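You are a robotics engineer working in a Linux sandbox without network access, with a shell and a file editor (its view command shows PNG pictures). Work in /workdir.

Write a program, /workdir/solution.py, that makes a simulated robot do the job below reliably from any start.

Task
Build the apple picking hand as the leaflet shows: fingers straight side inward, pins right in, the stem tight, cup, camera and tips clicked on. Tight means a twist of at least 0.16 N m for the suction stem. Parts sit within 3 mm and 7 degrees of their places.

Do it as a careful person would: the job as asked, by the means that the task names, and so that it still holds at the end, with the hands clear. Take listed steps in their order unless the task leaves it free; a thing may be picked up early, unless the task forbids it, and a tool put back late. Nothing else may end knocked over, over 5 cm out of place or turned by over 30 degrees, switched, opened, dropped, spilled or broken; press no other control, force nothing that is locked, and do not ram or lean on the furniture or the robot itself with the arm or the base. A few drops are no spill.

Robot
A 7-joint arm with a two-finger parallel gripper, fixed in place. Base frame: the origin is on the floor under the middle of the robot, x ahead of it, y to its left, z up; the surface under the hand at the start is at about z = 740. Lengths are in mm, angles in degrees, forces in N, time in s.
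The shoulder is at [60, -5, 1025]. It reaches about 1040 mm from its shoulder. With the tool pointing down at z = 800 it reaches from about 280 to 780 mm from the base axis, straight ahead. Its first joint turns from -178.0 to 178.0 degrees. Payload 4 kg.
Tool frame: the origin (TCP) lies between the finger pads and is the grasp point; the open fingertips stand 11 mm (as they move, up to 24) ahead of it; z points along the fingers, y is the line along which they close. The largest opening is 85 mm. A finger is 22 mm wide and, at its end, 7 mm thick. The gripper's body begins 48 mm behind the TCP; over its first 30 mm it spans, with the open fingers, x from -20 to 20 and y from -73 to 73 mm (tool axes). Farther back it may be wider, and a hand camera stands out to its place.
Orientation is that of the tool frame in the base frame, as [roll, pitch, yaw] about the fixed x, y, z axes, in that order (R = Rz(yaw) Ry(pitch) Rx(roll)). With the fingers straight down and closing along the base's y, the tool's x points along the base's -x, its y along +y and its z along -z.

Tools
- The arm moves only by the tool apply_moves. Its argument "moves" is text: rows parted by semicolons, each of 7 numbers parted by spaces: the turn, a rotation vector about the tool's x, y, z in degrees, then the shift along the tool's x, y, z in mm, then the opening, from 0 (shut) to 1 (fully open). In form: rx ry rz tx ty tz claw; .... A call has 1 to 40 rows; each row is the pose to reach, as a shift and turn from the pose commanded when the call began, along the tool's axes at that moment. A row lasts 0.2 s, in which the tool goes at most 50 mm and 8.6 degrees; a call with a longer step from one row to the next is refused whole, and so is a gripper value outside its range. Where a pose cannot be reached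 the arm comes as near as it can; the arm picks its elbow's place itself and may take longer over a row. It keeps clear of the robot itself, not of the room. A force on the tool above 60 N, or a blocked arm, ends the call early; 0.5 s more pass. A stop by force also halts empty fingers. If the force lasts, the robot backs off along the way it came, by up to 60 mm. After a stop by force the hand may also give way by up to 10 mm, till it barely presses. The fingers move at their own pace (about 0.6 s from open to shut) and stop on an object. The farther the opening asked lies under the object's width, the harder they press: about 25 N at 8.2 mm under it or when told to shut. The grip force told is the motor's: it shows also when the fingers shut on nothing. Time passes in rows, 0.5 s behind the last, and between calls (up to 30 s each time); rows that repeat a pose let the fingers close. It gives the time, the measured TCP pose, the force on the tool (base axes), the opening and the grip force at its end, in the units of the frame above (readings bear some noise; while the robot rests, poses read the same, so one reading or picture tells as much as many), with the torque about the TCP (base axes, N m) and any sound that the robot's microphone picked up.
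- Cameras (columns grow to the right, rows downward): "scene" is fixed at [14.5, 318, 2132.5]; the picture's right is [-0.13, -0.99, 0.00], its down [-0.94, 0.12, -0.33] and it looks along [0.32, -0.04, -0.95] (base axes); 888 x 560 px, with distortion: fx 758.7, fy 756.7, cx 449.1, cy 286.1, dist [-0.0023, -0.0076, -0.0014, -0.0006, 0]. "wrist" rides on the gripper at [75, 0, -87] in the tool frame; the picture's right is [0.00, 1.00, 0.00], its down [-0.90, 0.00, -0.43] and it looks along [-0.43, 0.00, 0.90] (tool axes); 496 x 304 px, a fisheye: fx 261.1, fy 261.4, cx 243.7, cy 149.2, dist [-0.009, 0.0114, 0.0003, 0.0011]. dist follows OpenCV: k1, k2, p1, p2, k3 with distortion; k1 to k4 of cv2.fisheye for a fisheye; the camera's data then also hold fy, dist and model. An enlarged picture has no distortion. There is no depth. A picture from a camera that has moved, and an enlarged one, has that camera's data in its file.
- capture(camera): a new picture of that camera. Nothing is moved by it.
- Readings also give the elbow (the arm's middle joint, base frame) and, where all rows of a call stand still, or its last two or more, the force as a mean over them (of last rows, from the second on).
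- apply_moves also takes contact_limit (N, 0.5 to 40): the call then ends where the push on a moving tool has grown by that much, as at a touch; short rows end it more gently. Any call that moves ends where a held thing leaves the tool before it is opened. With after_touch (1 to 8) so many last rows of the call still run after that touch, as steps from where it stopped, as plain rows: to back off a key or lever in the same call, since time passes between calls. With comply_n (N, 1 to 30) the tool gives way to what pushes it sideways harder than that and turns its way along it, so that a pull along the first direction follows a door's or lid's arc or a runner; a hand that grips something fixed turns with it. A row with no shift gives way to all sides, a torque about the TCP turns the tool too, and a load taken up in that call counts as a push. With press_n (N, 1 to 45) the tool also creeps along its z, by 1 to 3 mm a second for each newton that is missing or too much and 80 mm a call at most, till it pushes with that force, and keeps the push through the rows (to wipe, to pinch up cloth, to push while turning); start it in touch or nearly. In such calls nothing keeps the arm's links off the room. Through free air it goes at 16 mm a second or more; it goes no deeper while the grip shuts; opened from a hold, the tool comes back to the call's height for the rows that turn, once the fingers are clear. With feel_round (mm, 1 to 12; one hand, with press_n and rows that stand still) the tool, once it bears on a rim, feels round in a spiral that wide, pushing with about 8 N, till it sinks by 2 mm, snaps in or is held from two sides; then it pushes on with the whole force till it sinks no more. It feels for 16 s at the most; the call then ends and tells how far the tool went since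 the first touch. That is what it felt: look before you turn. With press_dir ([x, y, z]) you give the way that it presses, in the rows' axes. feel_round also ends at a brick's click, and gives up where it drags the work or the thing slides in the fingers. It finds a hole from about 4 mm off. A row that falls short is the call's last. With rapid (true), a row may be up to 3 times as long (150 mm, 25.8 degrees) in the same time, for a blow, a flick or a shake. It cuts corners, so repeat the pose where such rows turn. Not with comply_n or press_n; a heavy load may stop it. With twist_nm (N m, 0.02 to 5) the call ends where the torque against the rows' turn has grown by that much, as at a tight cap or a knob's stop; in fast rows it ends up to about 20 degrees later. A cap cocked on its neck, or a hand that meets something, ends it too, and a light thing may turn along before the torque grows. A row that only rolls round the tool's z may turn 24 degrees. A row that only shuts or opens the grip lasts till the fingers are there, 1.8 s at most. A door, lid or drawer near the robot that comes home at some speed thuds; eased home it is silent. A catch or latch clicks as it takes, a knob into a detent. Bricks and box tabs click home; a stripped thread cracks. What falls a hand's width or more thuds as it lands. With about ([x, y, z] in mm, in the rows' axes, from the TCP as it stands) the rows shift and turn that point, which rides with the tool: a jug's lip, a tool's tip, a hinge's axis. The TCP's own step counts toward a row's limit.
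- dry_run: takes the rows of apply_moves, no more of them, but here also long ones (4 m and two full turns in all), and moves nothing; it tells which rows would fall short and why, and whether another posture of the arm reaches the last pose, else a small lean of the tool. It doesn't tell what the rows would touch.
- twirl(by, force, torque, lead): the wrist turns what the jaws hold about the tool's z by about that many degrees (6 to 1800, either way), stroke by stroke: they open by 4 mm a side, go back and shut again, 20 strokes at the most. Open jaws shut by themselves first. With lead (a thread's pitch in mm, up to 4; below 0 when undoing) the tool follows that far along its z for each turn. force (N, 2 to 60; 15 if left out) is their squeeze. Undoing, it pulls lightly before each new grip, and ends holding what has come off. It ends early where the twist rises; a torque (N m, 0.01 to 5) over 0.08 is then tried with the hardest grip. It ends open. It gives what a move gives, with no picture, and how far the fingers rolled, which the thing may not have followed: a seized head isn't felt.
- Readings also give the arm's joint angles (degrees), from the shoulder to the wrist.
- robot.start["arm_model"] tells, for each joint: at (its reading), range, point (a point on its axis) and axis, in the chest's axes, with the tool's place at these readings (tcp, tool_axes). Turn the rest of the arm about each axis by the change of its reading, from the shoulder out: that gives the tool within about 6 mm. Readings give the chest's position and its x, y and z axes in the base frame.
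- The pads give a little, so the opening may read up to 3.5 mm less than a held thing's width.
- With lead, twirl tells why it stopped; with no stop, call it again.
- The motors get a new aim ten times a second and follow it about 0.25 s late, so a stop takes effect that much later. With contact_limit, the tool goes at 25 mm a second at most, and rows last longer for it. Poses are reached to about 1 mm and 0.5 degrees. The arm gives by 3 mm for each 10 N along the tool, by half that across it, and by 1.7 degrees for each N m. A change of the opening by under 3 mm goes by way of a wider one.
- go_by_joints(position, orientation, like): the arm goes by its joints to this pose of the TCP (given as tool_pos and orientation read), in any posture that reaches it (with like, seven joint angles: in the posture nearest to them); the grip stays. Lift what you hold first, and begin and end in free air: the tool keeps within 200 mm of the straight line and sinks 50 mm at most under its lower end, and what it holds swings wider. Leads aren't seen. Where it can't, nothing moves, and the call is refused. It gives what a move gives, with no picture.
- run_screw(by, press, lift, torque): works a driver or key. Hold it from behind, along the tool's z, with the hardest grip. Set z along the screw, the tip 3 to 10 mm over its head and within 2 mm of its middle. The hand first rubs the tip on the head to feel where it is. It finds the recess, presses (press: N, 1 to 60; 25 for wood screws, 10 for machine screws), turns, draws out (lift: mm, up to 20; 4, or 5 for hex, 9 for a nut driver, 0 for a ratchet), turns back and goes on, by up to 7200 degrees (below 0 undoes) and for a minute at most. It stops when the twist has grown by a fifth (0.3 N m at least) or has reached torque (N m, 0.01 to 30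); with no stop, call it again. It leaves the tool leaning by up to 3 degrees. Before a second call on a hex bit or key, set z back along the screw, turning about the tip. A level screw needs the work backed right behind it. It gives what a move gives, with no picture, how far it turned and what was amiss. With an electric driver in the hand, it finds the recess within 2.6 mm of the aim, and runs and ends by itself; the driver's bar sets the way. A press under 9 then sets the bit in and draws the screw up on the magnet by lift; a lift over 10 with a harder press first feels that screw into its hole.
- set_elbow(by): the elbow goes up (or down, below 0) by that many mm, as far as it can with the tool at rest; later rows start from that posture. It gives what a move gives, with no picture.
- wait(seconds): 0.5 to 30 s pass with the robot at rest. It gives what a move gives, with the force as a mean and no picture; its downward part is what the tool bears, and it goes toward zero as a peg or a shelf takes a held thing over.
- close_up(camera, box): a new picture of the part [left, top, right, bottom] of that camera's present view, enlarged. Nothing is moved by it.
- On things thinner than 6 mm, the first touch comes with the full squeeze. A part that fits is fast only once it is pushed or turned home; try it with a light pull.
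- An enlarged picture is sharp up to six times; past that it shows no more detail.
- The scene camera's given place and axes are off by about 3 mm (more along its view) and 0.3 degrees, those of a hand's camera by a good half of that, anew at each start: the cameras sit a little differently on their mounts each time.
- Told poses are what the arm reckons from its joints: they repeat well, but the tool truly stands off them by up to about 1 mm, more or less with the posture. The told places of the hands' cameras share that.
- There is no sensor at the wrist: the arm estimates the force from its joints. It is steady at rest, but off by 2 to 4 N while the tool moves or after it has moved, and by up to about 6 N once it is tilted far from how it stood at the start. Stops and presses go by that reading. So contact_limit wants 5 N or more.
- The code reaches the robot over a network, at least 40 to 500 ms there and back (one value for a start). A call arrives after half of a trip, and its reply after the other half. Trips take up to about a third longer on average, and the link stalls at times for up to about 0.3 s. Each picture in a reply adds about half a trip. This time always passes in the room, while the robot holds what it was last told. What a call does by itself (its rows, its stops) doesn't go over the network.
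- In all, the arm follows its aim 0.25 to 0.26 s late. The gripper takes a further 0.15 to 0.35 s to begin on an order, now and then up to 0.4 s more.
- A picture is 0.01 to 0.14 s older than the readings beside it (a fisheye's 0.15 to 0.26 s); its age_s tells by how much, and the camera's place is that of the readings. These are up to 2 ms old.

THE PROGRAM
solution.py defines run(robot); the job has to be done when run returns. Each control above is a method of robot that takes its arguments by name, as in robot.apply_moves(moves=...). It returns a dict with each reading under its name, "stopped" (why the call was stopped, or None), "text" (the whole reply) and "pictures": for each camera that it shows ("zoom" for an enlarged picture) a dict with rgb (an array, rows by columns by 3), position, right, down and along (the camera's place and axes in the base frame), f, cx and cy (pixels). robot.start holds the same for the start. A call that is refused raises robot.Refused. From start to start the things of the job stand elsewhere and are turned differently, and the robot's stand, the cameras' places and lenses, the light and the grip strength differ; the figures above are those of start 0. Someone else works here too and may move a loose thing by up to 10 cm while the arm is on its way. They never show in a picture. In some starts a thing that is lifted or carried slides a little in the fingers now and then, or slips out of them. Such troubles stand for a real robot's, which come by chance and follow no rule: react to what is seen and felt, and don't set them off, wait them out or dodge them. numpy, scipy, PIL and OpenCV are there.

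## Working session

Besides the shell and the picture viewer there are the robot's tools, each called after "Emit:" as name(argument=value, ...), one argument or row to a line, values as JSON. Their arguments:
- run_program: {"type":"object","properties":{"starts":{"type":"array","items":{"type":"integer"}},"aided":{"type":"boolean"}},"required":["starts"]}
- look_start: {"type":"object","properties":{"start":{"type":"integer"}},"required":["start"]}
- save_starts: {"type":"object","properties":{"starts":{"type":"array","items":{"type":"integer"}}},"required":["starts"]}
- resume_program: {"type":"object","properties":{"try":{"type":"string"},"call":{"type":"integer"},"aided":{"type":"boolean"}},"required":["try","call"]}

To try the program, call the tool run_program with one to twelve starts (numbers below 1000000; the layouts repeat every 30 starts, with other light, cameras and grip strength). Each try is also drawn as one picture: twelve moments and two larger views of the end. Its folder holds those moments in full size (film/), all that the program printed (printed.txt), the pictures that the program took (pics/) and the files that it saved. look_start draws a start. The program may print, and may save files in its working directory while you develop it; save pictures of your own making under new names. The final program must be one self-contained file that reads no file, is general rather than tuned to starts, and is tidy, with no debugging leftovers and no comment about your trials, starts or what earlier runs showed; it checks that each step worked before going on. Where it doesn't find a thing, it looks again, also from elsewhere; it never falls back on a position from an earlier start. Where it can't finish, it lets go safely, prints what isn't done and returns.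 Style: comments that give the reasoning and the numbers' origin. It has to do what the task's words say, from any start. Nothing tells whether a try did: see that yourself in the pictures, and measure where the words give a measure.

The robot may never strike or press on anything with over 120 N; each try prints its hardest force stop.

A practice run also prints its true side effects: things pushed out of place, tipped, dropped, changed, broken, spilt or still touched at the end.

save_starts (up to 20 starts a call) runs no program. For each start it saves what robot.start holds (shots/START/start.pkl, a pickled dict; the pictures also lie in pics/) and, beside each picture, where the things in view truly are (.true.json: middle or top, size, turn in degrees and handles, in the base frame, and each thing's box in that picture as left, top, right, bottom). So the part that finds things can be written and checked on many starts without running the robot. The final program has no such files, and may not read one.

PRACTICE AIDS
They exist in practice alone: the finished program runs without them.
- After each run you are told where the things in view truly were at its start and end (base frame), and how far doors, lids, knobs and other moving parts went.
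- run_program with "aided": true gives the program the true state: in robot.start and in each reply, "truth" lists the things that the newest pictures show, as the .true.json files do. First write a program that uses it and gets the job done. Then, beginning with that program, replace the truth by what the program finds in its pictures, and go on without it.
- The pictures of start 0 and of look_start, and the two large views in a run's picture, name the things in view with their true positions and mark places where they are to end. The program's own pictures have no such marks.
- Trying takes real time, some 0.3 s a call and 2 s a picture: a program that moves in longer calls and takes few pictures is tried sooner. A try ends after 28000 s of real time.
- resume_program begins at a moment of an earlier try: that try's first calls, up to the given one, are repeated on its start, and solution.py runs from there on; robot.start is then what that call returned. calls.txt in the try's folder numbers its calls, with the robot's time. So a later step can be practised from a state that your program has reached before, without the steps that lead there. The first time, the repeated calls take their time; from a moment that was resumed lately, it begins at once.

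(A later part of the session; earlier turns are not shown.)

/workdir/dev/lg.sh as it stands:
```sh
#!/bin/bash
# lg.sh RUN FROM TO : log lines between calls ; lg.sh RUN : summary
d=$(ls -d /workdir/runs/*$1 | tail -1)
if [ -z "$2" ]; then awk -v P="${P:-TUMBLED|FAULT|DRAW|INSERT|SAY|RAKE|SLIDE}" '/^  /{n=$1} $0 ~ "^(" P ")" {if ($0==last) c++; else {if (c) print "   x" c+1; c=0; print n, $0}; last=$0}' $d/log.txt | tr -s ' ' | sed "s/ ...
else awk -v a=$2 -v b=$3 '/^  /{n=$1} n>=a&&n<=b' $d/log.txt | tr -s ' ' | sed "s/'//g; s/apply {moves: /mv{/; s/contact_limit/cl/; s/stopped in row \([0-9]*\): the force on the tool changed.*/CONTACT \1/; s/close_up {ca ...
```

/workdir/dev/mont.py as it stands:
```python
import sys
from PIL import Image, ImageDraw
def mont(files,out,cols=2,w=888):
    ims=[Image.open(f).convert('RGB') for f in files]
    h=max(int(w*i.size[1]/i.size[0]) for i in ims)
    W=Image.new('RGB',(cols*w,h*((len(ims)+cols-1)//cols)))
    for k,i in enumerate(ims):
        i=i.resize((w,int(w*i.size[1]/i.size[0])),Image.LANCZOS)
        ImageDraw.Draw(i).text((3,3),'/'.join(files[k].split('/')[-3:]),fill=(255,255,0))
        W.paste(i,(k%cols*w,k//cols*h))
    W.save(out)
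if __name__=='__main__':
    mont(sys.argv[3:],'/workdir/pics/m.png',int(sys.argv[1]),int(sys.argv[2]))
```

```bash
cd /workdir/dev; cat src/70_task.py
```

```text
# --------------------------------------------------------------------------------------
# The job.
# --------------------------------------------------------------------------------------
TOUCH = 7.0         # N: just over the force reading's error in motion
PRESS = 14.0        # N: enough for the clicks; from about 20 N the parts slide between the pads
SHOVE = 25.0        # N: with the shut fingers, for a part that stands proud
HOME = 1.2          # mm: a part this near its seat is in; the task allows 3
ASKEW = 5.0         # degrees: the task allows 7
TIGHT = 0.22        # N m: a good third over the 0.16 that is asked for
PITCH = 1.5         # mm a turn, of the stem's thread


class Builder:
    def __init__(self, robot):
        self.arm, self.world = Arm(robot), World()
        self.planner = Planner(self.world, self.arm)
        scene = robot.start['pictures']['scene']
        self.whole_scene = View(scene, Arm.camera_pose(scene), [])
        self.scene_error, self.done = np.zeros(3), []
        self.kind = self.grasp = self.goal = None       # of the part in the hand
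        self.wary = False       # whether the present part has given trouble, and so may lie anyhow
        self.fumbles = 0        # grasps in a row that came to nothing
        self.rack_home = None   # where the pin rack belongs, while it is slid aside
        self.pin_lifts = collections.deque((-0.3, -0.8, 0.2))       # mm: heights to try in a post's hole

    # ---- getting about and looking ----

    def travel(self, goal):
        arm = self.arm
        load = [Body(self.kind.shape, self.grasp.hold)] if self.grasp else []
        for fell_short in (False, True):
            if fell_short or (arm.wound_up and apart(arm.pose, goal)[0] > 140):
                self.unwind()
            arm.move(self.planner.route(goal, arm.width, load))
            length, angle = apart(arm.pose, goal)
            if length < 6 and angle < 3:
                return
        raise Trouble('the arm fell short of its goal')

    @contextlib.contextmanager
    def venture(self, opening=None):
        """Work close to things from the present pose. On trouble, open the jaws this far and come back."""
        haven = self.arm.aim
        try:
            yield
        except Trouble:
            if opening and self.arm.opening < opening:
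                self.arm.grip(opening)
            self.arm.follow(between(self.arm.aim, haven, 8))
            raise

    def unwind(self):
        """Put the arm's posture right. The hand may swing for that, so it first rises over the leaflet."""
        point = (SHOULDER + 420 * outward(self.arm.pose[:3, 3])) * (1, 1, 0) + Z * (self.world.table + 340)
        above = within_reach(shift(Z * (point[2] - self.arm.pose[2, 3])) @ self.arm.aim)
        self.arm.move(between(self.arm.aim, above, 40))
        with contextlib.suppress(Trouble):      # rows still work in an odd posture, if not everywhere
            self.arm.unwind(point)

    def look(self):
        view = self.arm.hand_view(WIDE)
        self.world.update(view)
        return view

    def hover(self, point, height=170, roll=None):
        """Go above a point, which the hand camera then has near the middle of its picture."""
        roll = easy_roll(roll_of(self.arm.pose)) if roll is None else roll
        radius = np.clip(np.linalg.norm((point - SHOULDER)[:2]), 290, 800)
        for up in range(height, 420, 25):
            spot = (SHOULDER + radius * outward(point)) * (1, 1, 0) + Z * (self.world.table + up)
            pose = within_reach(upright_tool(spot, roll))
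            if self.planner.clear(hand_bodies(pose, FULL_OPENING), self.world.things, 20):
                break
        self.travel(pose)
        if self.arm.opening < 50:
            self.arm.grip(60)

    def scene_view(self, point, half_width):
        whole = self.whole_scene
        half = np.minimum(half_width * whole.scale(point) * whole.size / whole.size[0], whole.size / 2)
        centre = np.clip(whole.project(point), half, whole.size - half)
        view = self.arm.scene_view((*(centre - half), *(centre + half)))
        view.pose = shift(self.scene_error) @ view.pose
        return view

    def lookouts(self, near):
        """Points from above which the hand camera covers the table, the nearest first."""
        points = [SHOULDER + place(turn(Z * np.clip(heading(near - SHOULDER) + bearing, -75, 75)), radius * X)
                  for radius, bearings in ((450, (-50, 0, 50)), (720, (-45, -15, 15, 45))) for bearing in bearings]
        return sorted(points, key=lambda point: np.linalg.norm((point - self.arm.pose[:3, 3])[:2]))

    def step_aside(self):
        """Draw the arm back to one side and then the other, first away from the scene camera."""
        ahead = self.world.palm.middle - SHOULDER
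        away = -1 if np.cross(ahead, self.whole_scene.eye - SHOULDER)[2] > 0 else 1
        for side in (away, -away):
            bearing = np.clip(heading(ahead) + side * 60, -70, 70)      # a mast may stand beside the robot
            with contextlib.suppress(Trouble):
                self.hover(SHOULDER + place(turn(Z * bearing), 300 * X), 320)
            yield

    def overlook(self):
        view = self.scene_view(self.world.palm.middle - 60 * outward(self.world.palm.middle), 640)
        self.world.update(view)
        return view

    def glimpses_of_palm(self):
        """Where the palm seems to be: by the scene camera, and failing that from over the table."""
        yield self.world.find_palm(self.scene_view(self.arm.pose[:3, 3], 2000))
        for point in self.lookouts(self.arm.pose[:3, 3]):
            with contextlib.suppress(Trouble):
                self.hover(point, 320, roll=0)
            yield self.world.find_palm(self.scene_view(point, 2000))
            yield self.world.find_palm(self.arm.hand_view(WIDE))

    def survey(self):
        """Find the kit from above, then measure the palm closely with the hand camera."""
        world = self.world
        self.unwind()
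        for guess in filter(None, self.glimpses_of_palm()):
            world.things, leaflets = [guess], []
            for _ in itertools.chain([None], self.step_aside()):
                leaflets.append(world.find_leaflet(self.scene_view(guess.middle, 900)))
                world.things = world.besides(world.one(LEAFLET)) + [max(leaflets, key=lambda thing: thing.score)]
                self.overlook()
                if world.one(LEAFLET).score > 0.5 and all(map(world.one, (*PARTS, FINGER_RACK, PIN_RACK, HOLDER))):
                    break
            for roll in (None, -90, 90):
                with contextlib.suppress(Trouble):
                    self.hover(guess.middle, 200, roll)
                if not self.arm.calibrate_camera():
                    continue
                view = self.arm.hand_view(WIDE)
                palm, before = world.find_palm(view), guess.pose
                if palm:
                    world.anchor_palm(view.fit(palm, [], (3, 3, 5, 0.01, 0.01, 2)))
                    guess.score, self.scene_error = palm.score, (guess.pose - before)[:3, 3]
                    world.update(view)
                    return
        raise Trouble('the palm was not found')

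    def study(self, kind, spot):
        """Look at a spot from above, and from two more sides unless that settles it. Gives the part there."""
        world, views, first = self.world, [], easy_roll(roll_of(self.arm.pose))
        for roll in [first] + sorted((-115, 0, 115), key=lambda roll: abs(roll - first))[1:]:
            self.hover(spot, roll=roll)
            views.append(self.look())
            seen = [part for part in world.loose(kind) if part.view is views[-1]]
            part = min(seen, key=lambda part: np.linalg.norm(part.middle - spot), default=None)
            if part and (part.settled if self.wary else part.score >= SURE):
                if np.linalg.norm(part.middle - spot) < 40 or not world.missing(kind):
                    return part
        return world.find_tumbled(views, kind, spot)

    def leads(self, kind):
        """Lists of spots where a missing part may be. Each further list takes a wider search."""
        world = self.world
        yield [part.middle for part in world.loose(kind) if part.score < SURE]
        self.hover(self.arm.pose[:3, 3], 220)
        yield world.hints(self.look(), kind)
        for _ in self.step_aside():
            yield world.hints(self.overlook(), kind)
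        for fixture in filter(None, map(world.one, (PALM, FINGER_RACK, PIN_RACK, HOLDER))):
            yield [fixture.middle]
        # From beside the palm the camera sees in under its disc.
        for point in [*place(world.palm.pose, ring(110, 0, sides=4)), *self.lookouts(world.palm.middle)]:
            with contextlib.suppress(Trouble):
                self.hover(point, 220, easy_roll(heading(point - world.palm.middle) - heading(point - SHOULDER)))
            yield world.hints(self.look(), kind)

    def muster(self, kind):
        """Search until all the parts of this kind are known: one that has fallen may lie in the way."""
        studied = []
        for spots in self.leads(kind):
            for spot in spots:
                if self.world.missing(kind) and all(np.linalg.norm((spot - old)[:2]) > 20 for old in studied):
                    studied.append(spot)
                    self.study(kind, spot)
            if not self.world.missing(kind):
                return

    def locate(self, kind):
        """A part of this kind that is not yet done with, just seen by the hand camera."""
        for _ in range(4):
            self.muster(kind)
            parts = [part for part in self.world.things
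                     if part.kind is kind and part.score >= SURE and not part.checked]
            if not parts:
                break
            # Strays go first, then the nearer parts: that leaves room to lean the hand toward the farther ones.
            part = min(parts, key=lambda part: (part.host is not self.world.palm, part.host is not None,
                                                np.linalg.norm(part.middle - SHOULDER)))
            part = part if part.seat is not None else self.study(kind, part.middle)
            if part:
                return part
        raise Failure(f'no {kind.name} was found')

    # ---- taking a part ----

    def take(self, part):
        arm, kind, plan = self.arm, part.kind, None
        for looks in range(5):
            # Looks from two sides differ by a millimetre, and each might favour a grasp from the other.
            plan = (looks > 1 and self.planner.revise(plan._replace(part=part))) or self.planner.plan(part)
            if plan is None and looks == 0:     # those of its like may be what is in the way
                for other in self.world.loose(kind):
                    if other is not part and other.settled and self.planner.plan(other):
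                        return self.take(other)
            if part.host is None and (plan is None or self.fumbles > 1):
                return self.rake(part)
            if plan is None and part.host.kind is PIN_RACK and (slide := self.planner.make_room(part.host)):
                return self.slide_rack(part.host, slide)
            if plan is None:
                raise Trouble(f'the hand has no room to take the {kind.name}')
            part, grasp, visit, self.goal = plan
            ready = visit.tool @ shift(-STAND_OFF * Z)
            length, angle = apart(arm.pose, ready)
            if length < 7 and angle < 5:
                break
            arm.grip(visit.opening)
            self.travel(ready)
            self.look()
            if part not in self.world.things:
                near = [other for other in self.world.loose(kind) if np.linalg.norm(other.middle - part.middle) < 15]
                if not near:
                    raise Trouble(f'the {kind.name} is no longer where it was')
                part = near[0]
        else:
            self.fumbles += 1
            raise Trouble(f'the looks at the {kind.name} do not agree')
        if arm.opening != visit.opening:
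            arm.grip(visit.opening)
        arm.go(ready)
        self.fumbles += 1
        part.doubt()
        with self.venture(visit.opening):
            arm.go(visit.tool, step=5, contact_limit=TOUCH + 2)
            closing, racked = arm.pose, part.host is not None and part.host.kind is PIN_RACK
            if racked:
                self.draw_pin(part, visit)
            self.close_on(kind, grasp)
        # The pads centre the part between them and square it up; along them it stays as it stood.
        slip = (inverse(closing) @ visit.tool)[:3, 3] * (1, 0, 1)
        self.kind, self.grasp, self.fumbles = kind, grasp._replace(hold=shift(slip) @ grasp.hold), 0
        self.world.things.remove(part)
        if part.host is None:
            self.world.vacated.append(part.middle)
        for offset in () if racked else visit.exit:
            arm.go(shift(offset) @ closing, step=6)

    def close_on(self, kind, grasp):
        self.arm.grip(0)
        if not -4 < self.arm.width - grasp.width < 3:       # the pads give by up to 3.5 mm
            raise Trouble(f'the jaws did not close on the {kind.name}')

    def slide_rack(self, rack, plan):
        """Shift the pin rack. It is eased off the table by a mere millimetre, so a slip does no harm."""
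        arm, (post, grasp, visit, goal), before = self.arm, plan, rack.pose
        arm.grip(visit.opening)
        self.travel(visit.tool @ shift(-STAND_OFF * Z))
        self.look()
        if rack not in self.world.things or max(apart(before, rack.pose)) > 4:
            raise Trouble('the pin rack is no longer where it was')
        with self.venture(visit.opening):
            arm.go(rack.pose @ inverse(before) @ visit.tool, step=5, contact_limit=TOUCH + 2)
            self.close_on(POST, grasp)
        closing, self.rack_home = arm.pose, before if self.rack_home is None else self.rack_home
        arm.follow([shift(Z) @ pose @ inverse(grasp.hold) for pose in between(post.pose, goal.pose, 4, 3)],
                   contact_limit=2 * TOUCH)
        for thing in self.world.things:
            if rack in (thing, thing.host):
                thing.pose = shift(-Z) @ arm.pose @ inverse(closing) @ thing.pose
        self.let_go(visit.opening)

    def return_rack(self):
        """Slide the empty pin rack back, or as far back as the hand now gets, and see that it is there."""
        self.hover(self.world.one(PIN_RACK).middle)
        self.look()
        rack = self.world.one(PIN_RACK)
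        goals = [pose for pose in between(self.rack_home, rack.pose, 5) if sum(apart(pose, rack.pose)) > 10]
        plan = next(filter(None, (self.planner.slide(rack, goal) for goal in goals)), None)
        if plan:
            return self.slide_rack(rack, plan)
        if goals:
            print(f'The pin rack stays {apart(self.rack_home, rack.pose)[0]:.0f} mm from where it stood.')
        self.rack_home = None
< truncated lines 289-348 >
...0.3, 0.7, 1.5, 0.7)), (2, 0.3, 3, 1.5, 15, 0.7)
        handicaps = {part: 0}
        if view.match(part, others, kind.hue, tool[:3, 0]) < 0.8:
            for angle, reach in itertools.product(range(-30, 31, 3), (1.6, 14)):
                # A tapered part may lie flat on either pad, which leans it by 2 degrees.
                poses = [pads @ turn((lean, angle, 0)) @ inverse(pads) @ taken.pose for lean in (0, -2, 2)]
                start = view.sweep(kind.shape, poses, grid(reach, 0.8, tool[:3, 0], tool[:3, 2]), others, kind.hue)
                handicaps[fitted(taken.pose, play, start)] = 0.08
                handicaps[fitted(start, play)] = 0.1 if self.wary else 0.28
        return max(((merit(body) - handicaps[body], body) for body in handicaps), key=lambda pair: pair[0])

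    def sight_held(self, view):
        """Measure how the part sits in the jaws."""
        hold = self.grasp.hold
        merit, part = self.fit_held(view, hold)
        # A finger that is held by its flanks was last seen edge on. The wrong way round does worse by about 0.2.
        if self.kind is FINGER and abs(hold[1, 1]) > 0.5 and merit < 1.7:
            rival, reverse = self.fit_held(view, hold @ HALF_TURN)
            part = reverse if rival > merit + 0.1 else part
        self.grasp = self.grasp._replace(hold=inverse(self.arm.pose) @ part.pose)
        return part

    # ---- putting it in ----

    def sight_fingers(self, view):
        """A finger can lean by a degree or two in its socket."""
        for seat in FINGER.seats:
            finger = self.world.seated(seat)
            if finger and len(view.edges(finger, self.world.besides(finger)).points) > 100:
                finger.pose = view.fit(finger, self.world.besides(finger), (0.2, 0.2, 0.1, 0.7, 0.7, 0.7),
                                       finger.pose @ shift(10 * Z), swell=2)

    def line_up(self):
        """Bring the held part before its berth, judging both by the same picture."""
        visit = self.planner.put(self.kind, self.grasp, self.goal)
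        back = 60 if self.kind is FINGER else 10        # any lower, and the cup would hide a finger's foot
        for _ in range(4):
            hold, tool = self.grasp.hold, visit.tool
            self.travel(within_reach(shift(visit.exit[-1] + back * unit(visit.exit[-1])) @ tool))
            self.check_grip()
            view = self.arm.hand_view(WIDE if self.kind is PIN else NEAR)
            view.screens.append(self.sight_held(view))
            self.world.sight_palm(view)
            if self.kind is TIP:
                self.sight_fingers(view)
            visit = self.planner.put(self.kind, self.grasp, self.goal)
            length, angle = apart(tool, visit.tool)
            if length < 8 and angle < 3 and apart(hold, self.grasp.hold)[0] < 1.5:
                break
        self.travel(shift(visit.exit[-1]) @ visit.tool)
        return visit

    def insert(self, visit):
        """Slide the held part into its seat or slot. True if it clicks, or is in by the arm's pose."""
        arm, kind, axis = self.arm, self.kind, unit(visit.exit[0])
        depth = kind.depth if visit.berth.seat is not None else visit.berth.host.kind.depth
        # The stem goes no farther than the start of its thread.
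        home = shift(axis * (6 if kind is STEM else 0)) @ visit.tool
        arm.go(shift(axis * (depth + 2)) @ visit.tool, step=4, contact_limit=TOUCH + 2)
        arm.sounds.clear()
        arm.follow(between(arm.aim, home, 2.5), contact_limit=TOUCH)
        self.check_grip()
        # A part that is held by its very end would spring out under the full force; a shove can follow.
        force = 5 if kind is STEM or visit.berth.seat is None else PRESS if self.grasp.cost < 3 else TOUCH
        off = (arm.press(-axis, force) - home)[:3, 3]
        slack = 7 if kind is FINGER else 4      # seen end on, a finger's slide in the jaws is told only to 4 mm
        if off @ axis > slack - 1 and not self.clicked():
            off = (arm.press(-axis, max(force, 9), feel_round=3) - home)[:3, 3]
        # Feeling round, it may also sink down beside its seat.
        return self.clicked() or (off @ axis < slack and np.linalg.norm(np.cross(off, axis)) < 6)

    def clicked(self):
        return any('snap' in sound or 'click' in sound for sound in self.arm.sounds)

    def let_go(self, opening):
        self.arm.grip(opening)
        self.grasp = None
        self.arm.go(self.arm.aim @ shift(-STAND_OFF * Z), step=12)

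    def put(self):
        """Put the held part into a seat, or else down where it can be taken better."""
        arm, kind = self.arm, self.kind
        visit = self.line_up()
        berth = visit.berth
        with self.venture():
            if berth.host is None:
                for offset in reversed(visit.exit[:-1]):
                    arm.go(shift(offset) @ visit.tool, step=6)
                if arm.follow(between(arm.aim, visit.tool, 3), contact_limit=TOUCH):
                    arm.follow([arm.pose])
            elif not self.insert(visit):
                raise Trouble(f'the {kind.name} did not go in')
        self.let_go(visit.opening)
        part = Thing(kind, berth.pose, berth.pose[2, 3] - self.world.table, berth.host)
        part.seat, part.score = berth.seat, 1.0
        part.fast = berth.seat is not None and kind is not STEM and self.clicked()
        if berth.host is None:      # once let go on the table, it may have tipped or rolled
            part.height -= part.heights.min() - self.world.table
            part.doubt()
        self.world.things.append(part)

    # ---- making sure ----

    def vantages(self, part):
        """Tool poses from which to look at a seated part, each from a new side, the best first.

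        A good one shows its outer end, and from enough to the side to tell how far out that is.
        Of a finger, it has to show which way round it is.
        """
        world, here, axis = self.world, self.arm.pose, part.pose[:3, 2]
        end = place(part.pose, ring(4, part.shape.corners[:, 2].max() - 3, sides=8))
        tools = [within_reach(upright_tool(end.mean(axis=0) + 30 * axis + Z * up, roll))
                 for up in (40, 90, 140) for roll in range(-135, 136, 45)]
        tools = [here] + [tool for tool in tools
                          if self.planner.clear(hand_bodies(tool, self.arm.width), world.things, 10)]

        def eye(tool):
            return (tool @ self.arm.mount)[:3, 3]

        def cost(tool):
            hidden = np.any([other.hides(end, eye(tool), grow=0) for other in world.besides(part)], axis=0)
            return 2 * hidden.mean() + (angle_between(eye(tool) - end[0], axis) < 16) + sum(apart(here, tool)) / 500

        tools = [tool for tool in tools if part.kind is not FINGER or shows_bulge(part, eye(tool))]
        while tools:
            best = min(tools, key=cost)
            yield best
            tools = [tool for tool in tools if np.linalg.norm((eye(tool) - eye(best))[:2]) > 50]

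    def inspect(self, part):
        """Measure a part at its seat. Gives how far it stands proud, and how far it leans."""
        kind, others = part.kind, self.world.besides(part)
        aside = 1.5 if kind in (FILTER, TIP) else 0.15      # its play across the seat
        play = (aside, aside, 5, 1.5, 1.5, 1.5)
        for tool in itertools.islice(self.vantages(part), 3):
            if tool is not self.arm.pose:
                self.travel(tool)
            view = self.arm.hand_view(NEAR)
            self.world.sight_palm(view)
            home = self.planner.seat_pose(kind, part.seat)
            across, abreast, axis = home[:3, :3].T
            fits, ways = [], [home, home @ HALF_TURN] if kind is FINGER else [home]
            for way, outs in itertools.product(ways, (np.arange(-1, 2, 0.7), np.arange(2, kind.depth + 1, 0.7))):
                start = view.sweep(kind.shape, [shift(axis * out) @ way for out in outs],
                                   grid(1.6, 0.4, across, abreast), others, kind.hue)
                fits.append(view.fit(Body(kind.shape, way), others, play, way, start, swell=2))
            scores = [np.mean([view.match(Body(kind.shape, pose), others, hue) for hue in (None, kind.hue)])
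                      for pose in fits]
            if max(scores) > 0.45:
                part.pose = fits[np.argmax(scores)]
                if part.pose[:3, 0] @ across < 0:       # it counts as a loose one, and so is taken out again
                    part.seat = None
                    raise Trouble(f'the {kind.name} stands the wrong way round')
                return (part.pose - home)[:3, 3] @ axis, angle_between(part.pose[:3, 2], axis)
        self.world.things.remove(part)
        raise Trouble(f'the {kind.name} is not on its seat')

    def reach_for(self, part, grasps):
        """Bring the hand to its stand-off at a seated part, for the first of these grasps that has room."""
        berth = self.planner.berth_of(part)
        for margin, grasp in itertools.product(MARGINS, grasps):
            visit = self.planner.visit(part.kind, grasp, self.planner.options(part.kind, grasp, [berth]),
                                       self.world.besides(part), margin)
            if visit:
                self.arm.grip(visit.opening if grasp.width else 0)
                self.travel(visit.tool @ shift(-STAND_OFF * Z))
                self.arm.go(visit.tool, step=5, contact_limit=TOUCH + 2)
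                return visit
        raise Trouble(f'the hand has no room at the {part.kind.name}')

    def shove(self, part):
        """Push a part home with the shut fingers: their ends for most, their side for a pin."""
        top, axis, end = part.shape.corners[:, 2].max() + 4, part.pose[:3, 2], fingertip(0)
        if part.kind is PIN:
            holds = [frame(Y, side * X, (-side * (11 + top), 0, end - 7)) for side in (1, -1)]
        else:
            holds = [frame(Y, -Z, (0, 0, end + top))]
        visit = self.reach_for(part, [Grasp(hold, 0, 0) for hold in holds])
        self.arm.follow(between(self.arm.aim, shift(-axis * (part.kind.depth + 4)) @ visit.tool, 2.5),
                        contact_limit=TOUCH)
        self.arm.press(-axis, SHOVE)
        # After so hard a push the aim can lie 10 mm deeper than reckoned.
        self.arm.go(shift(12 * axis) @ visit.tool, step=6)
        self.arm.go(self.arm.aim @ shift(-STAND_OFF * Z))
        self.arm.grip(40)

    def screw(self, stem, way):
        """Turn the stem down (way 1) until the twist reaches TIGHT, or off again (-1). True if it is tight."""
        arm = self.arm
        seat = self.planner.seat_pose(STEM, stem.seat)
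        stem.pose = shift(Z * (stem.pose - seat)[2, 3]) @ seat
        visit = self.reach_for(stem, grasps_of(STEM)[:1])
        arm.grip(0)
        arm.press(-Z, 5)
        for _ in range(2):      # the thread has four turns
            stopped = arm.call('twirl', by=1080 * way, force=15, torque=TIGHT if way > 0 else 2 * TIGHT,
                               lead=PITCH * way)['stopped']
            if stopped:
                break
        arm.aim, arm.opening = arm.pose, arm.width
        self.let_go(visit.opening)
        return way > 0 and bool(stopped) and 'torque' in stopped

    def secure(self, part):
        """Check that a part is home, and see to it if it isn't."""
        kind = part.kind
        for last in (False, False, True):
            proud, lean = self.inspect(part)
            # A picture from above tells a finger's height only to 4 mm; its pin is the better gauge.
            allowed = 4.5 if kind is FINGER else 2.8 if part.fast or last else HOME
            if (part.fast or kind in (FILTER, FINGER, PIN)) and lean < ASKEW and proud < allowed:
                part.pose, part.checked = part.pose @ shift(-proud * Z), True
                self.wary = self.arm.knocked = False
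                return
            if last:
                break
            if kind is STEM:
                part.fast = self.screw(part, 1)
            else:
                with contextlib.suppress(Trouble):
                    self.shove(part)
                    part.fast = kind is not PIN       # at home under twice the force of a click
        if kind is PIN:
            raise Failure(f'a pin sticks {proud:.1f} mm short of home')
        if kind is STEM:
            self.screw(part, -1)
        self.world.things.remove(part)
        raise Trouble(f'the {kind.name} stands {proud:.1f} mm proud and leans by {lean:.0f} degrees')

    def fit_all(self, kind):
        """Fill the seats of this kind, always taking the step that the state of things calls for."""
        misses, troubles = 0, collections.Counter()
        for _ in range(20 + 15 * len(kind.seats)):      # three steps a part if all goes well
            unchecked = [part for part in self.world.things if part.seat is not None and not part.checked]
            try:
                self.check_grip()
                if self.grasp:
                    self.goal = None if misses > 2 else self.goal       # a new grasp may do better
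                    misses += 1
                    self.put()
                elif unchecked:
                    self.secure(unchecked[0])
                elif self.planner.free_seats(kind):
                    part, misses = self.locate(kind), 0
                    if part.seat is None:
                        self.take(part)
                elif self.rack_home is not None:
                    self.return_rack()
                else:
                    return
            except Trouble as trouble:
                troubles[str(trouble)] += 1
                if troubles[str(trouble)] > 8:
                    raise Failure(trouble) from None
                print(f'Trying again, since {trouble}.')
                self.wary = True
        raise Failure(f'the {kind.name} could not be fitted')

    def build(self):
        self.survey()
        for kind in PARTS:
            self.fit_all(kind)
            self.done.append(kind)

    def withdraw(self):
        """Put down what is still in the hand, and take the hand clear."""
        with contextlib.suppress(Trouble):
            self.check_grip()
            if self.grasp:
                self.goal = None
                self.put()
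        with contextlib.suppress(Trouble):
            if self.grasp:      # with no better place, it is set on whatever is under it
                down = shift(Z * (self.world.table + 20 - self.arm.pose[2, 3])) @ self.arm.aim
                self.arm.follow(between(self.arm.aim, down, 5), contact_limit=TOUCH)
                self.let_go(self.grasp.width + 8)
            self.hover(self.arm.pose[:3, 3], 280)


def run(robot):
    builder = Builder(robot)
    try:
        builder.build()
        print('The hand is built.')
    except (Trouble, Failure) as reason:
        left = ', '.join(kind.name for kind in PARTS if kind not in builder.done)
        print(f'Gave up, since {reason}. Not done: {left}.')
    builder.withdraw()
```

```bash
cd /workdir/dev; P="SAY|HELD|INSPECT|TUMBLED|INSERT|PLAN|LOOK|FOUND" ./lg.sh 034_start23 | awk '$1>=385' | head -90; ls ../runs/034_start23 | head -100
```

```text
388 INSERT finger tip True [snap]
391 INSPECT finger tip [0.21 0.46] match 1.00
394 PLAN finger tip [ 663.37 -262.61 738.9 0. 0. -0.94] tilt 5 roll 22 cost 0.0 0.2 open 27 hold [ -0.37 0. 28.69 0. 174. 0. ] to 
397 PLAN finger tip [ 663.33 -262.5 738.91 -0. 0. -1.02] tilt 5 roll 22 cost 0.0 0.1 open 27 hold [ -0.37 0. 28.69 0. 174. 0. ] to
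404 SAY the finger tip slipped out of the fingers.
409 PLAN finger tip [ 727.94 -409.12 748.41 -113.93 24.41 113.94] tilt 9 roll 7 cost 0.6 2.9 open 35 hold [ 13.95 0. 22.49 -0. -10
412 PLAN finger tip [ 728.13 -408.8 748.44 -114.3 23.84 114.31] tilt 9 roll 8 cost 0.6 2.7 open 35 hold [ 13.95 0. 22.49 -0. -100.
418 HELD finger tip moved [-0.24 -0.02 -0.1 0.01 -0.16 -0.08] foot [-0.26 -0.04 -0.07] match 0.75
427 PLAN finger tip [ 550.67 -141.16 738.92 -0. -0. 0.38] tilt 6 roll -88 cost 0.0 0.2 open 35 hold [ -0.37 0. 28.69 0. 174. 0. ] 
430 PLAN finger tip [ 550.63 -141.46 738.92 -0. -0. 0.41] tilt 6 roll -88 cost 0.0 0.1 open 35 hold [ -0.37 0. 28.69 0. 174. 0. ] 
436 HELD finger tip moved [-0.28 -0.03 -0.11 -0.03 -0.08 -0. ] foot [-0.3 -0.03 -0.12] match 0.58
443 INSERT finger tip False []
444 SAY the finger tip did not go in.
446 HELD finger tip moved [-0.27 0.03 -0.11 -0. -0.14 0. ] foot [-0.3 0.03 -0.11] match 0.64
453 INSERT finger tip False []
454 SAY the finger tip did not go in.
456 HELD finger tip moved [-0.1 0.04 -0.04 0.04 0.07 0.01] foot [-0.08 0.03 -0.04] match 0.64
463 INSERT finger tip False []
464 SAY the finger tip did not go in.
469 HELD finger tip moved [ 0.01 -0.04 0.01 -0.02 -0.02 0. ] foot [ 0.01 -0.04 0.01] match 0.62
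478 PLAN finger tip [ 559.63 -134.94 748.41 -55.14 77.21 55.14] tilt 39 roll 83 cost 0.6 2.3 open 35 hold [ -2.97 0. 27.64 0. 130.
482 PLAN finger tip [ 559.04 -136.81 748.38 -53.74 77.88 53.74] tilt 40 roll 82 cost 0.6 1.8 open 35 hold [ -2.97 0. 27.64 0. 130.
489 HELD finger tip moved [ 0.01 0.04 0. -0.27 -0.34 -0.29] foot [-0.04 0.1 -0.02] match 0.98
492 HELD finger tip moved [ 0.03 0.04 0.01 -0.09 -0.11 -0.07] foot [0.01 0.06 0. ] match 0.98
497 INSERT finger tip True [snap]
504 INSPECT finger tip None match 0.41
504 SAY the finger tip is not on its seat.
516 TUMBLED finger tip [ 558. -300. 759.] 0.99 [ 617.3 -335.2 897.6] axis [-0. -0. 1.] low 147.0 True
521 INSPECT finger tip [1.89 0.99] match 0.54
522 INSPECT finger tip [2.7 1.01] match 0.49
523 INSPECT finger tip [2.39 1.03] match 0.54
523 SAY the finger tip stands 2.4 mm proud and leans by 1 degrees.
532 TUMBLED finger tip [ 583. -395. 759.] 0.99 [ 617.4 -335.3 897.7] axis [0. 0. 1.] low 147.1 True
537 INSPECT finger tip [2.84 0.91] match 0.49
538 INSPECT finger tip [2.83 0.97] match 0.48
539 INSPECT finger tip [2.02 1.21] match 0.53
539 SAY the finger tip stands 2.0 mm proud and leans by 1 degrees.
546 TUMBLED finger tip [ 738. -233. 751.] None
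558 TUMBLED finger tip [ 671. -377. 751.] 0.99 [ 617.6 -335.3 897.7] axis [-0.01 0.  0.98] low 147.2 True
565 INSPECT finger tip None match 0.52
565 SAY the finger tip is not on its seat.
575 TUMBLED finger tip [ 450. -370. 748.] None
585 TUMBLED finger tip [ 710. -218. 751.] None
591 PLAN finger tip [ 452.06 -502.93 738.91 -0. -0. -0.05] tilt 0 roll 112 cost 0.0 0.2 open 35 hold [ -0. 0. 28.71 0. 180. 0. ] t
594 SAY the finger tip is no longer where it was.
601 PLAN finger tip [ 445.29 -502.7 738.9 -0. -0. 0.13] tilt 0 roll 112 cost 0.0 0.2 open 35 hold [ -0. 0. 28.71 0. 180. 0. ] to N
604 SAY the finger tip is no longer where it was.
611 PLAN finger tip [ 447.25 -502.4 738.9 -0. -0. 0.13] tilt 0 roll 112 cost 0.0 0.2 open 35 hold [ -0. 0. 28.71 0. 180. 0. ] to N
614 SAY the finger tip is no longer where it was.
621 PLAN finger tip [ 448.02 -502.28 738.9 -0. -0. 0.11] tilt 0 roll 112 cost 0.0 0.2 open 35 hold [ -0. 0. 28.71 0. 180. 0. ] to 
624 SAY the finger tip is no longer where it was.
637 TUMBLED finger tip [ 671. -376. 751.] None
645 TUMBLED finger tip [ 443. -504. 751.] None
651 PLAN finger tip [ 452.52 -499.67 738.91 -0. -0. 0.06] tilt 0 roll 111 cost 0.0 0.2 open 35 hold [ -0. 0. 28.71 0. 180. 0. ] to
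654 SAY the finger tip is no longer where it was.
667 TUMBLED finger tip [ 671. -376. 751.] None
675 TUMBLED finger tip [ 443. -504. 751.] None
683 PLAN finger tip [ 450.55 -502.57 738.91 -0. -0. -0.07] tilt 0 roll 112 cost 0.0 0.2 open 35 hold [ -0. 0. 28.71 0. 180. 0. ] t
686 SAY the finger tip is no longer where it was.
693 PLAN finger tip [ 445.71 -501.79 738.9 -0. -0. 0.12] tilt 0 roll 112 cost 0.0 0.2 open 35 hold [ -0. 0. 28.71 0. 180. 0. ] to 
696 SAY the finger tip is no longer where it was.
703 PLAN finger tip [ 446.9 -501.2 738.91 -0. -0. 0.12] tilt 0 roll 112 cost 0.0 0.2 open 35 hold [ -0. 0. 28.71 0. 180. 0. ] to N
706 SAY the finger tip is no longer where it was.
713 PLAN finger tip [ 433.78 -508.26 748.42 -18.62 88.59 18.62] tilt 0 roll 76 cost 0.6 0.3 open 35 hold [-14. 0. 18.21 0. 90. 0. 
716 SAY FAILED the finger tip is no longer where it was
718 SAY The hand is built.
719 SAY calls 719 sim 2016.3 real 1861
calls.txt
film
film.png
log.txt
pics
printed.txt
rec.pkl
solution.py
v005_look.jpg
v008_look.jpg
v010_look.jpg
v013_look.jpg
v019_held.jpg
v027_insp.jpg
v030_look.jpg
v033_look.jpg
v043_look.jpg
v045_look.jpg
v047_look.jpg
v051_look.jpg
v051_tum0.jpg
v051_tum1.jpg
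v051_tum2.jpg
v053_look.jpg
v060_held.jpg
v068_insp.jpg
v079_insp.jpg
v082_look.jpg
v085_look.jpg
v091_held.jpg
v099_insp.jpg
v101_look.jpg
v104_look.jpg
v110_held.jpg
v118_insp.jpg
v121_look.jpg
v124_look.jpg
v130_held.jpg
v138_insp.jpg
v141_look.jpg
v144_look.jpg
v147_look.jpg
v154_held.jpg
v163_insp.jpg
v166_look.jpg
v169_look.jpg
v176_held.jpg
v178_held.jpg
v187_insp.jpg
v190_look.jpg
v193_look.jpg
v200_held.jpg
v209_insp.jpg
v212_look.jpg
v215_look.jpg
v224_held.jpg
v232_insp.jpg
v235_look.jpg
v238_look.jpg
v246_look.jpg
v249_look.jpg
v259_held.jpg
v267_insp.jpg
v270_look.jpg
v274_look.jpg
v288_look.jpg
v290_look.jpg
v293_look.jpg
v296_look.jpg
v303_held.jpg
v309_look.jpg
v312_look.jpg
v316_look.jpg
v318_look.jpg
v323_look.jpg
v330_held.jpg
v338_insp.jpg
v341_look.jpg
v344_look.jpg
v352_look.jpg
v354_look.jpg
v357_look.jpg
v363_held.jpg
v371_insp.jpg
v374_look.jpg
v377_look.jpg
v383_held.jpg
v391_insp.jpg
v394_look.jpg
v397_look.jpg
v407_look.jpg
v409_look.jpg
v412_look.jpg
v418_held.jpg
v425_look.jpg
v427_look.jpg
v430_look.jpg
v436_held.jpg
v446_held.jpg
v456_held.jpg
```

```bash
cd /workdir/dev; R=../runs/034_start23; ls $R | grep -E "v(4[1-9]|5[0-6])" | tr '\n' ' '; python3 mont.py 3 520 $R/v418_held.jpg $R/v436_held.jpg $R/v489_held.jpg $R/v500_insp.jpg $R/v502_insp.jpg $R/v504_insp.jpg $R/v521_insp.jpg $R/v591_look.jpg $R/v391_insp.jpg
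```

```text
v412_look.jpg v418_held.jpg v425_look.jpg v427_look.jpg v430_look.jpg v436_held.jpg v446_held.jpg v456_held.jpg v469_held.jpg v476_look.jpg v478_look.jpg v482_look.jpg v489_held.jpg v492_held.jpg v504_insp.jpg v507_look.jpg v509_look.jpg v512_look.jpg v516_look.jpg v516_tum0.jpg v516_tum1.jpg v516_tum2.jpg v521_insp.jpg v522_insp.jpg v523_insp.jpg v525_look.jpg v527_look.jpg v529_look.jpg v532_look.jpg v532_tum0.jpg v532_tum1.jpg v532_tum2.jpg v537_insp.jpg v538_insp.jpg v539_insp.jpg v541_look.jpg v543_look.jpg v546_look.jpg v546_tum0.jpg v546_tum1.jpg v546_tum2.jpg v548_look.jpg v550_look.jpg v552_look.jpg v555_look.jpg v558_look.jpg v558_tum0.jpg v558_tum1.jpg v558_tum2.jpg v565_insp.jpg v567_look.jpg v569_look.jpg Traceback (most recent call last):
  File "/workdir/dev/mont.py", line 13, in <module>
    mont(sys.argv[3:],'/workdir/pics/m.png',int(sys.argv[1]),int(sys.argv[2]))
    ~~~~^^^^^^^^^^^^^^^^^^^^^^^^^^^^^^^^^^^^^^^^^^^^^^^^^^^^^^^^^^^^^^^^^^^^^^
  File "/workdir/dev/mont.py", line 4, in mont
    ims=[Image.open(f).convert('RGB') for f in files]
         ~~~~~~~~~~^^^
    fp = builtins.open(filename, "rb")
FileNotFoundError: [Errno 2] No such file or directory: '../runs/034_start23/v500_insp.jpg'
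```

View /workdir/pics/m.png

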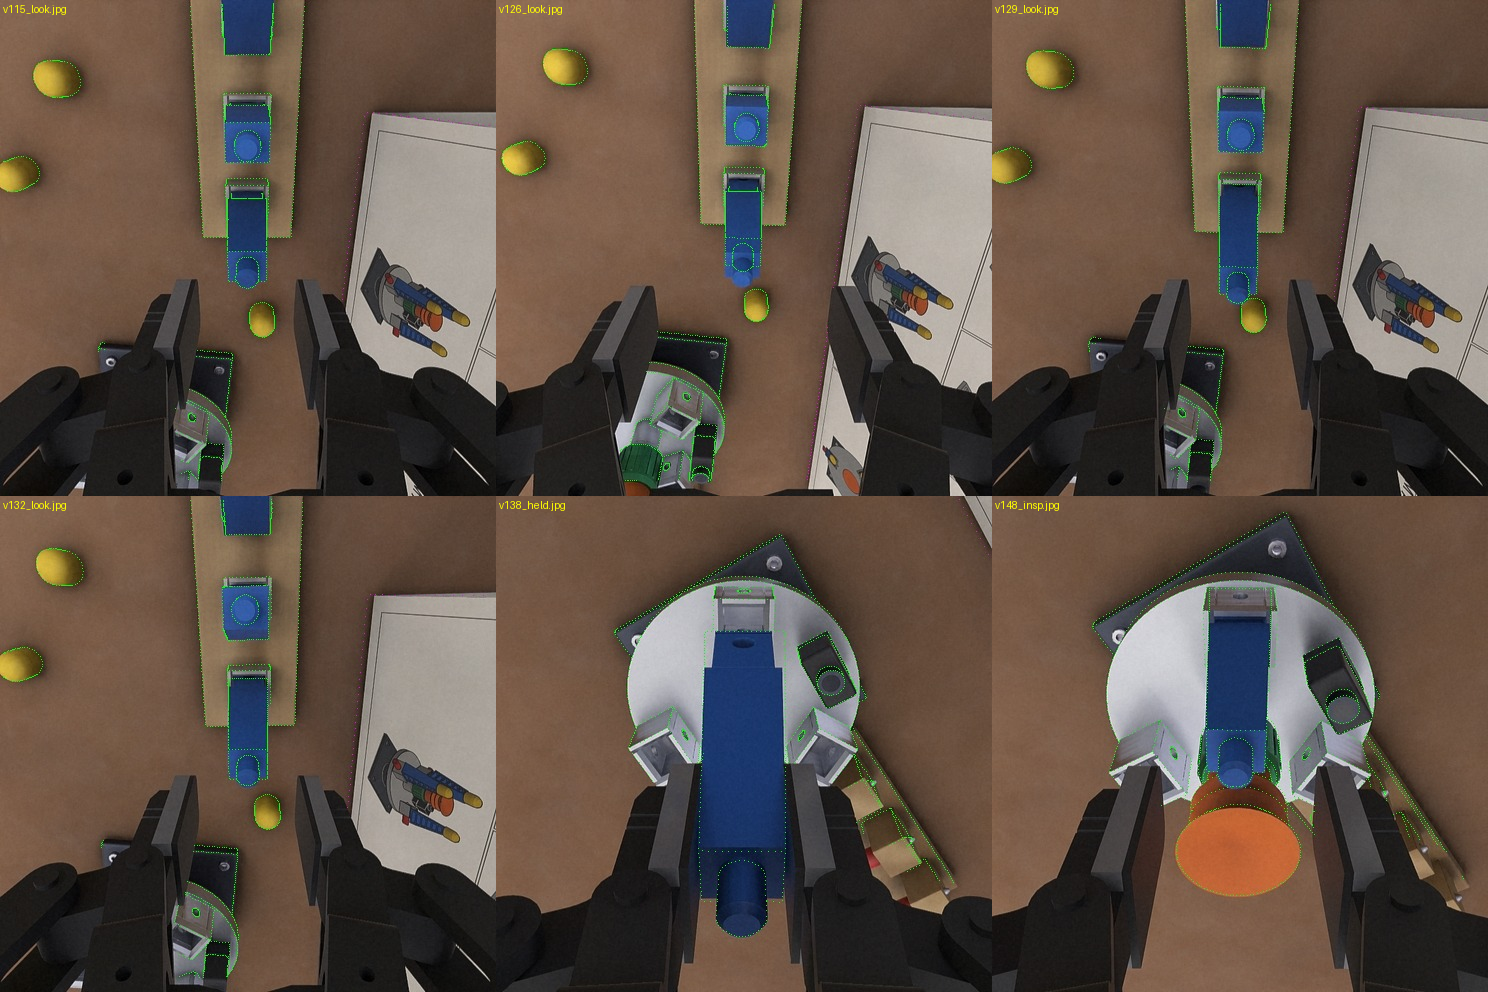

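```bash
cd /workdir/dev; R=../runs/034_start23; python3 mont.py 3 520 $R/v418_held.jpg $R/v436_held.jpg $R/v489_held.jpg $R/v504_insp.jpg $R/v521_insp.jpg $R/v523_insp.jpg $R/v565_insp.jpg $R/v591_look.jpg $R/v391_insp.jpg
```

```text
(no output)
```

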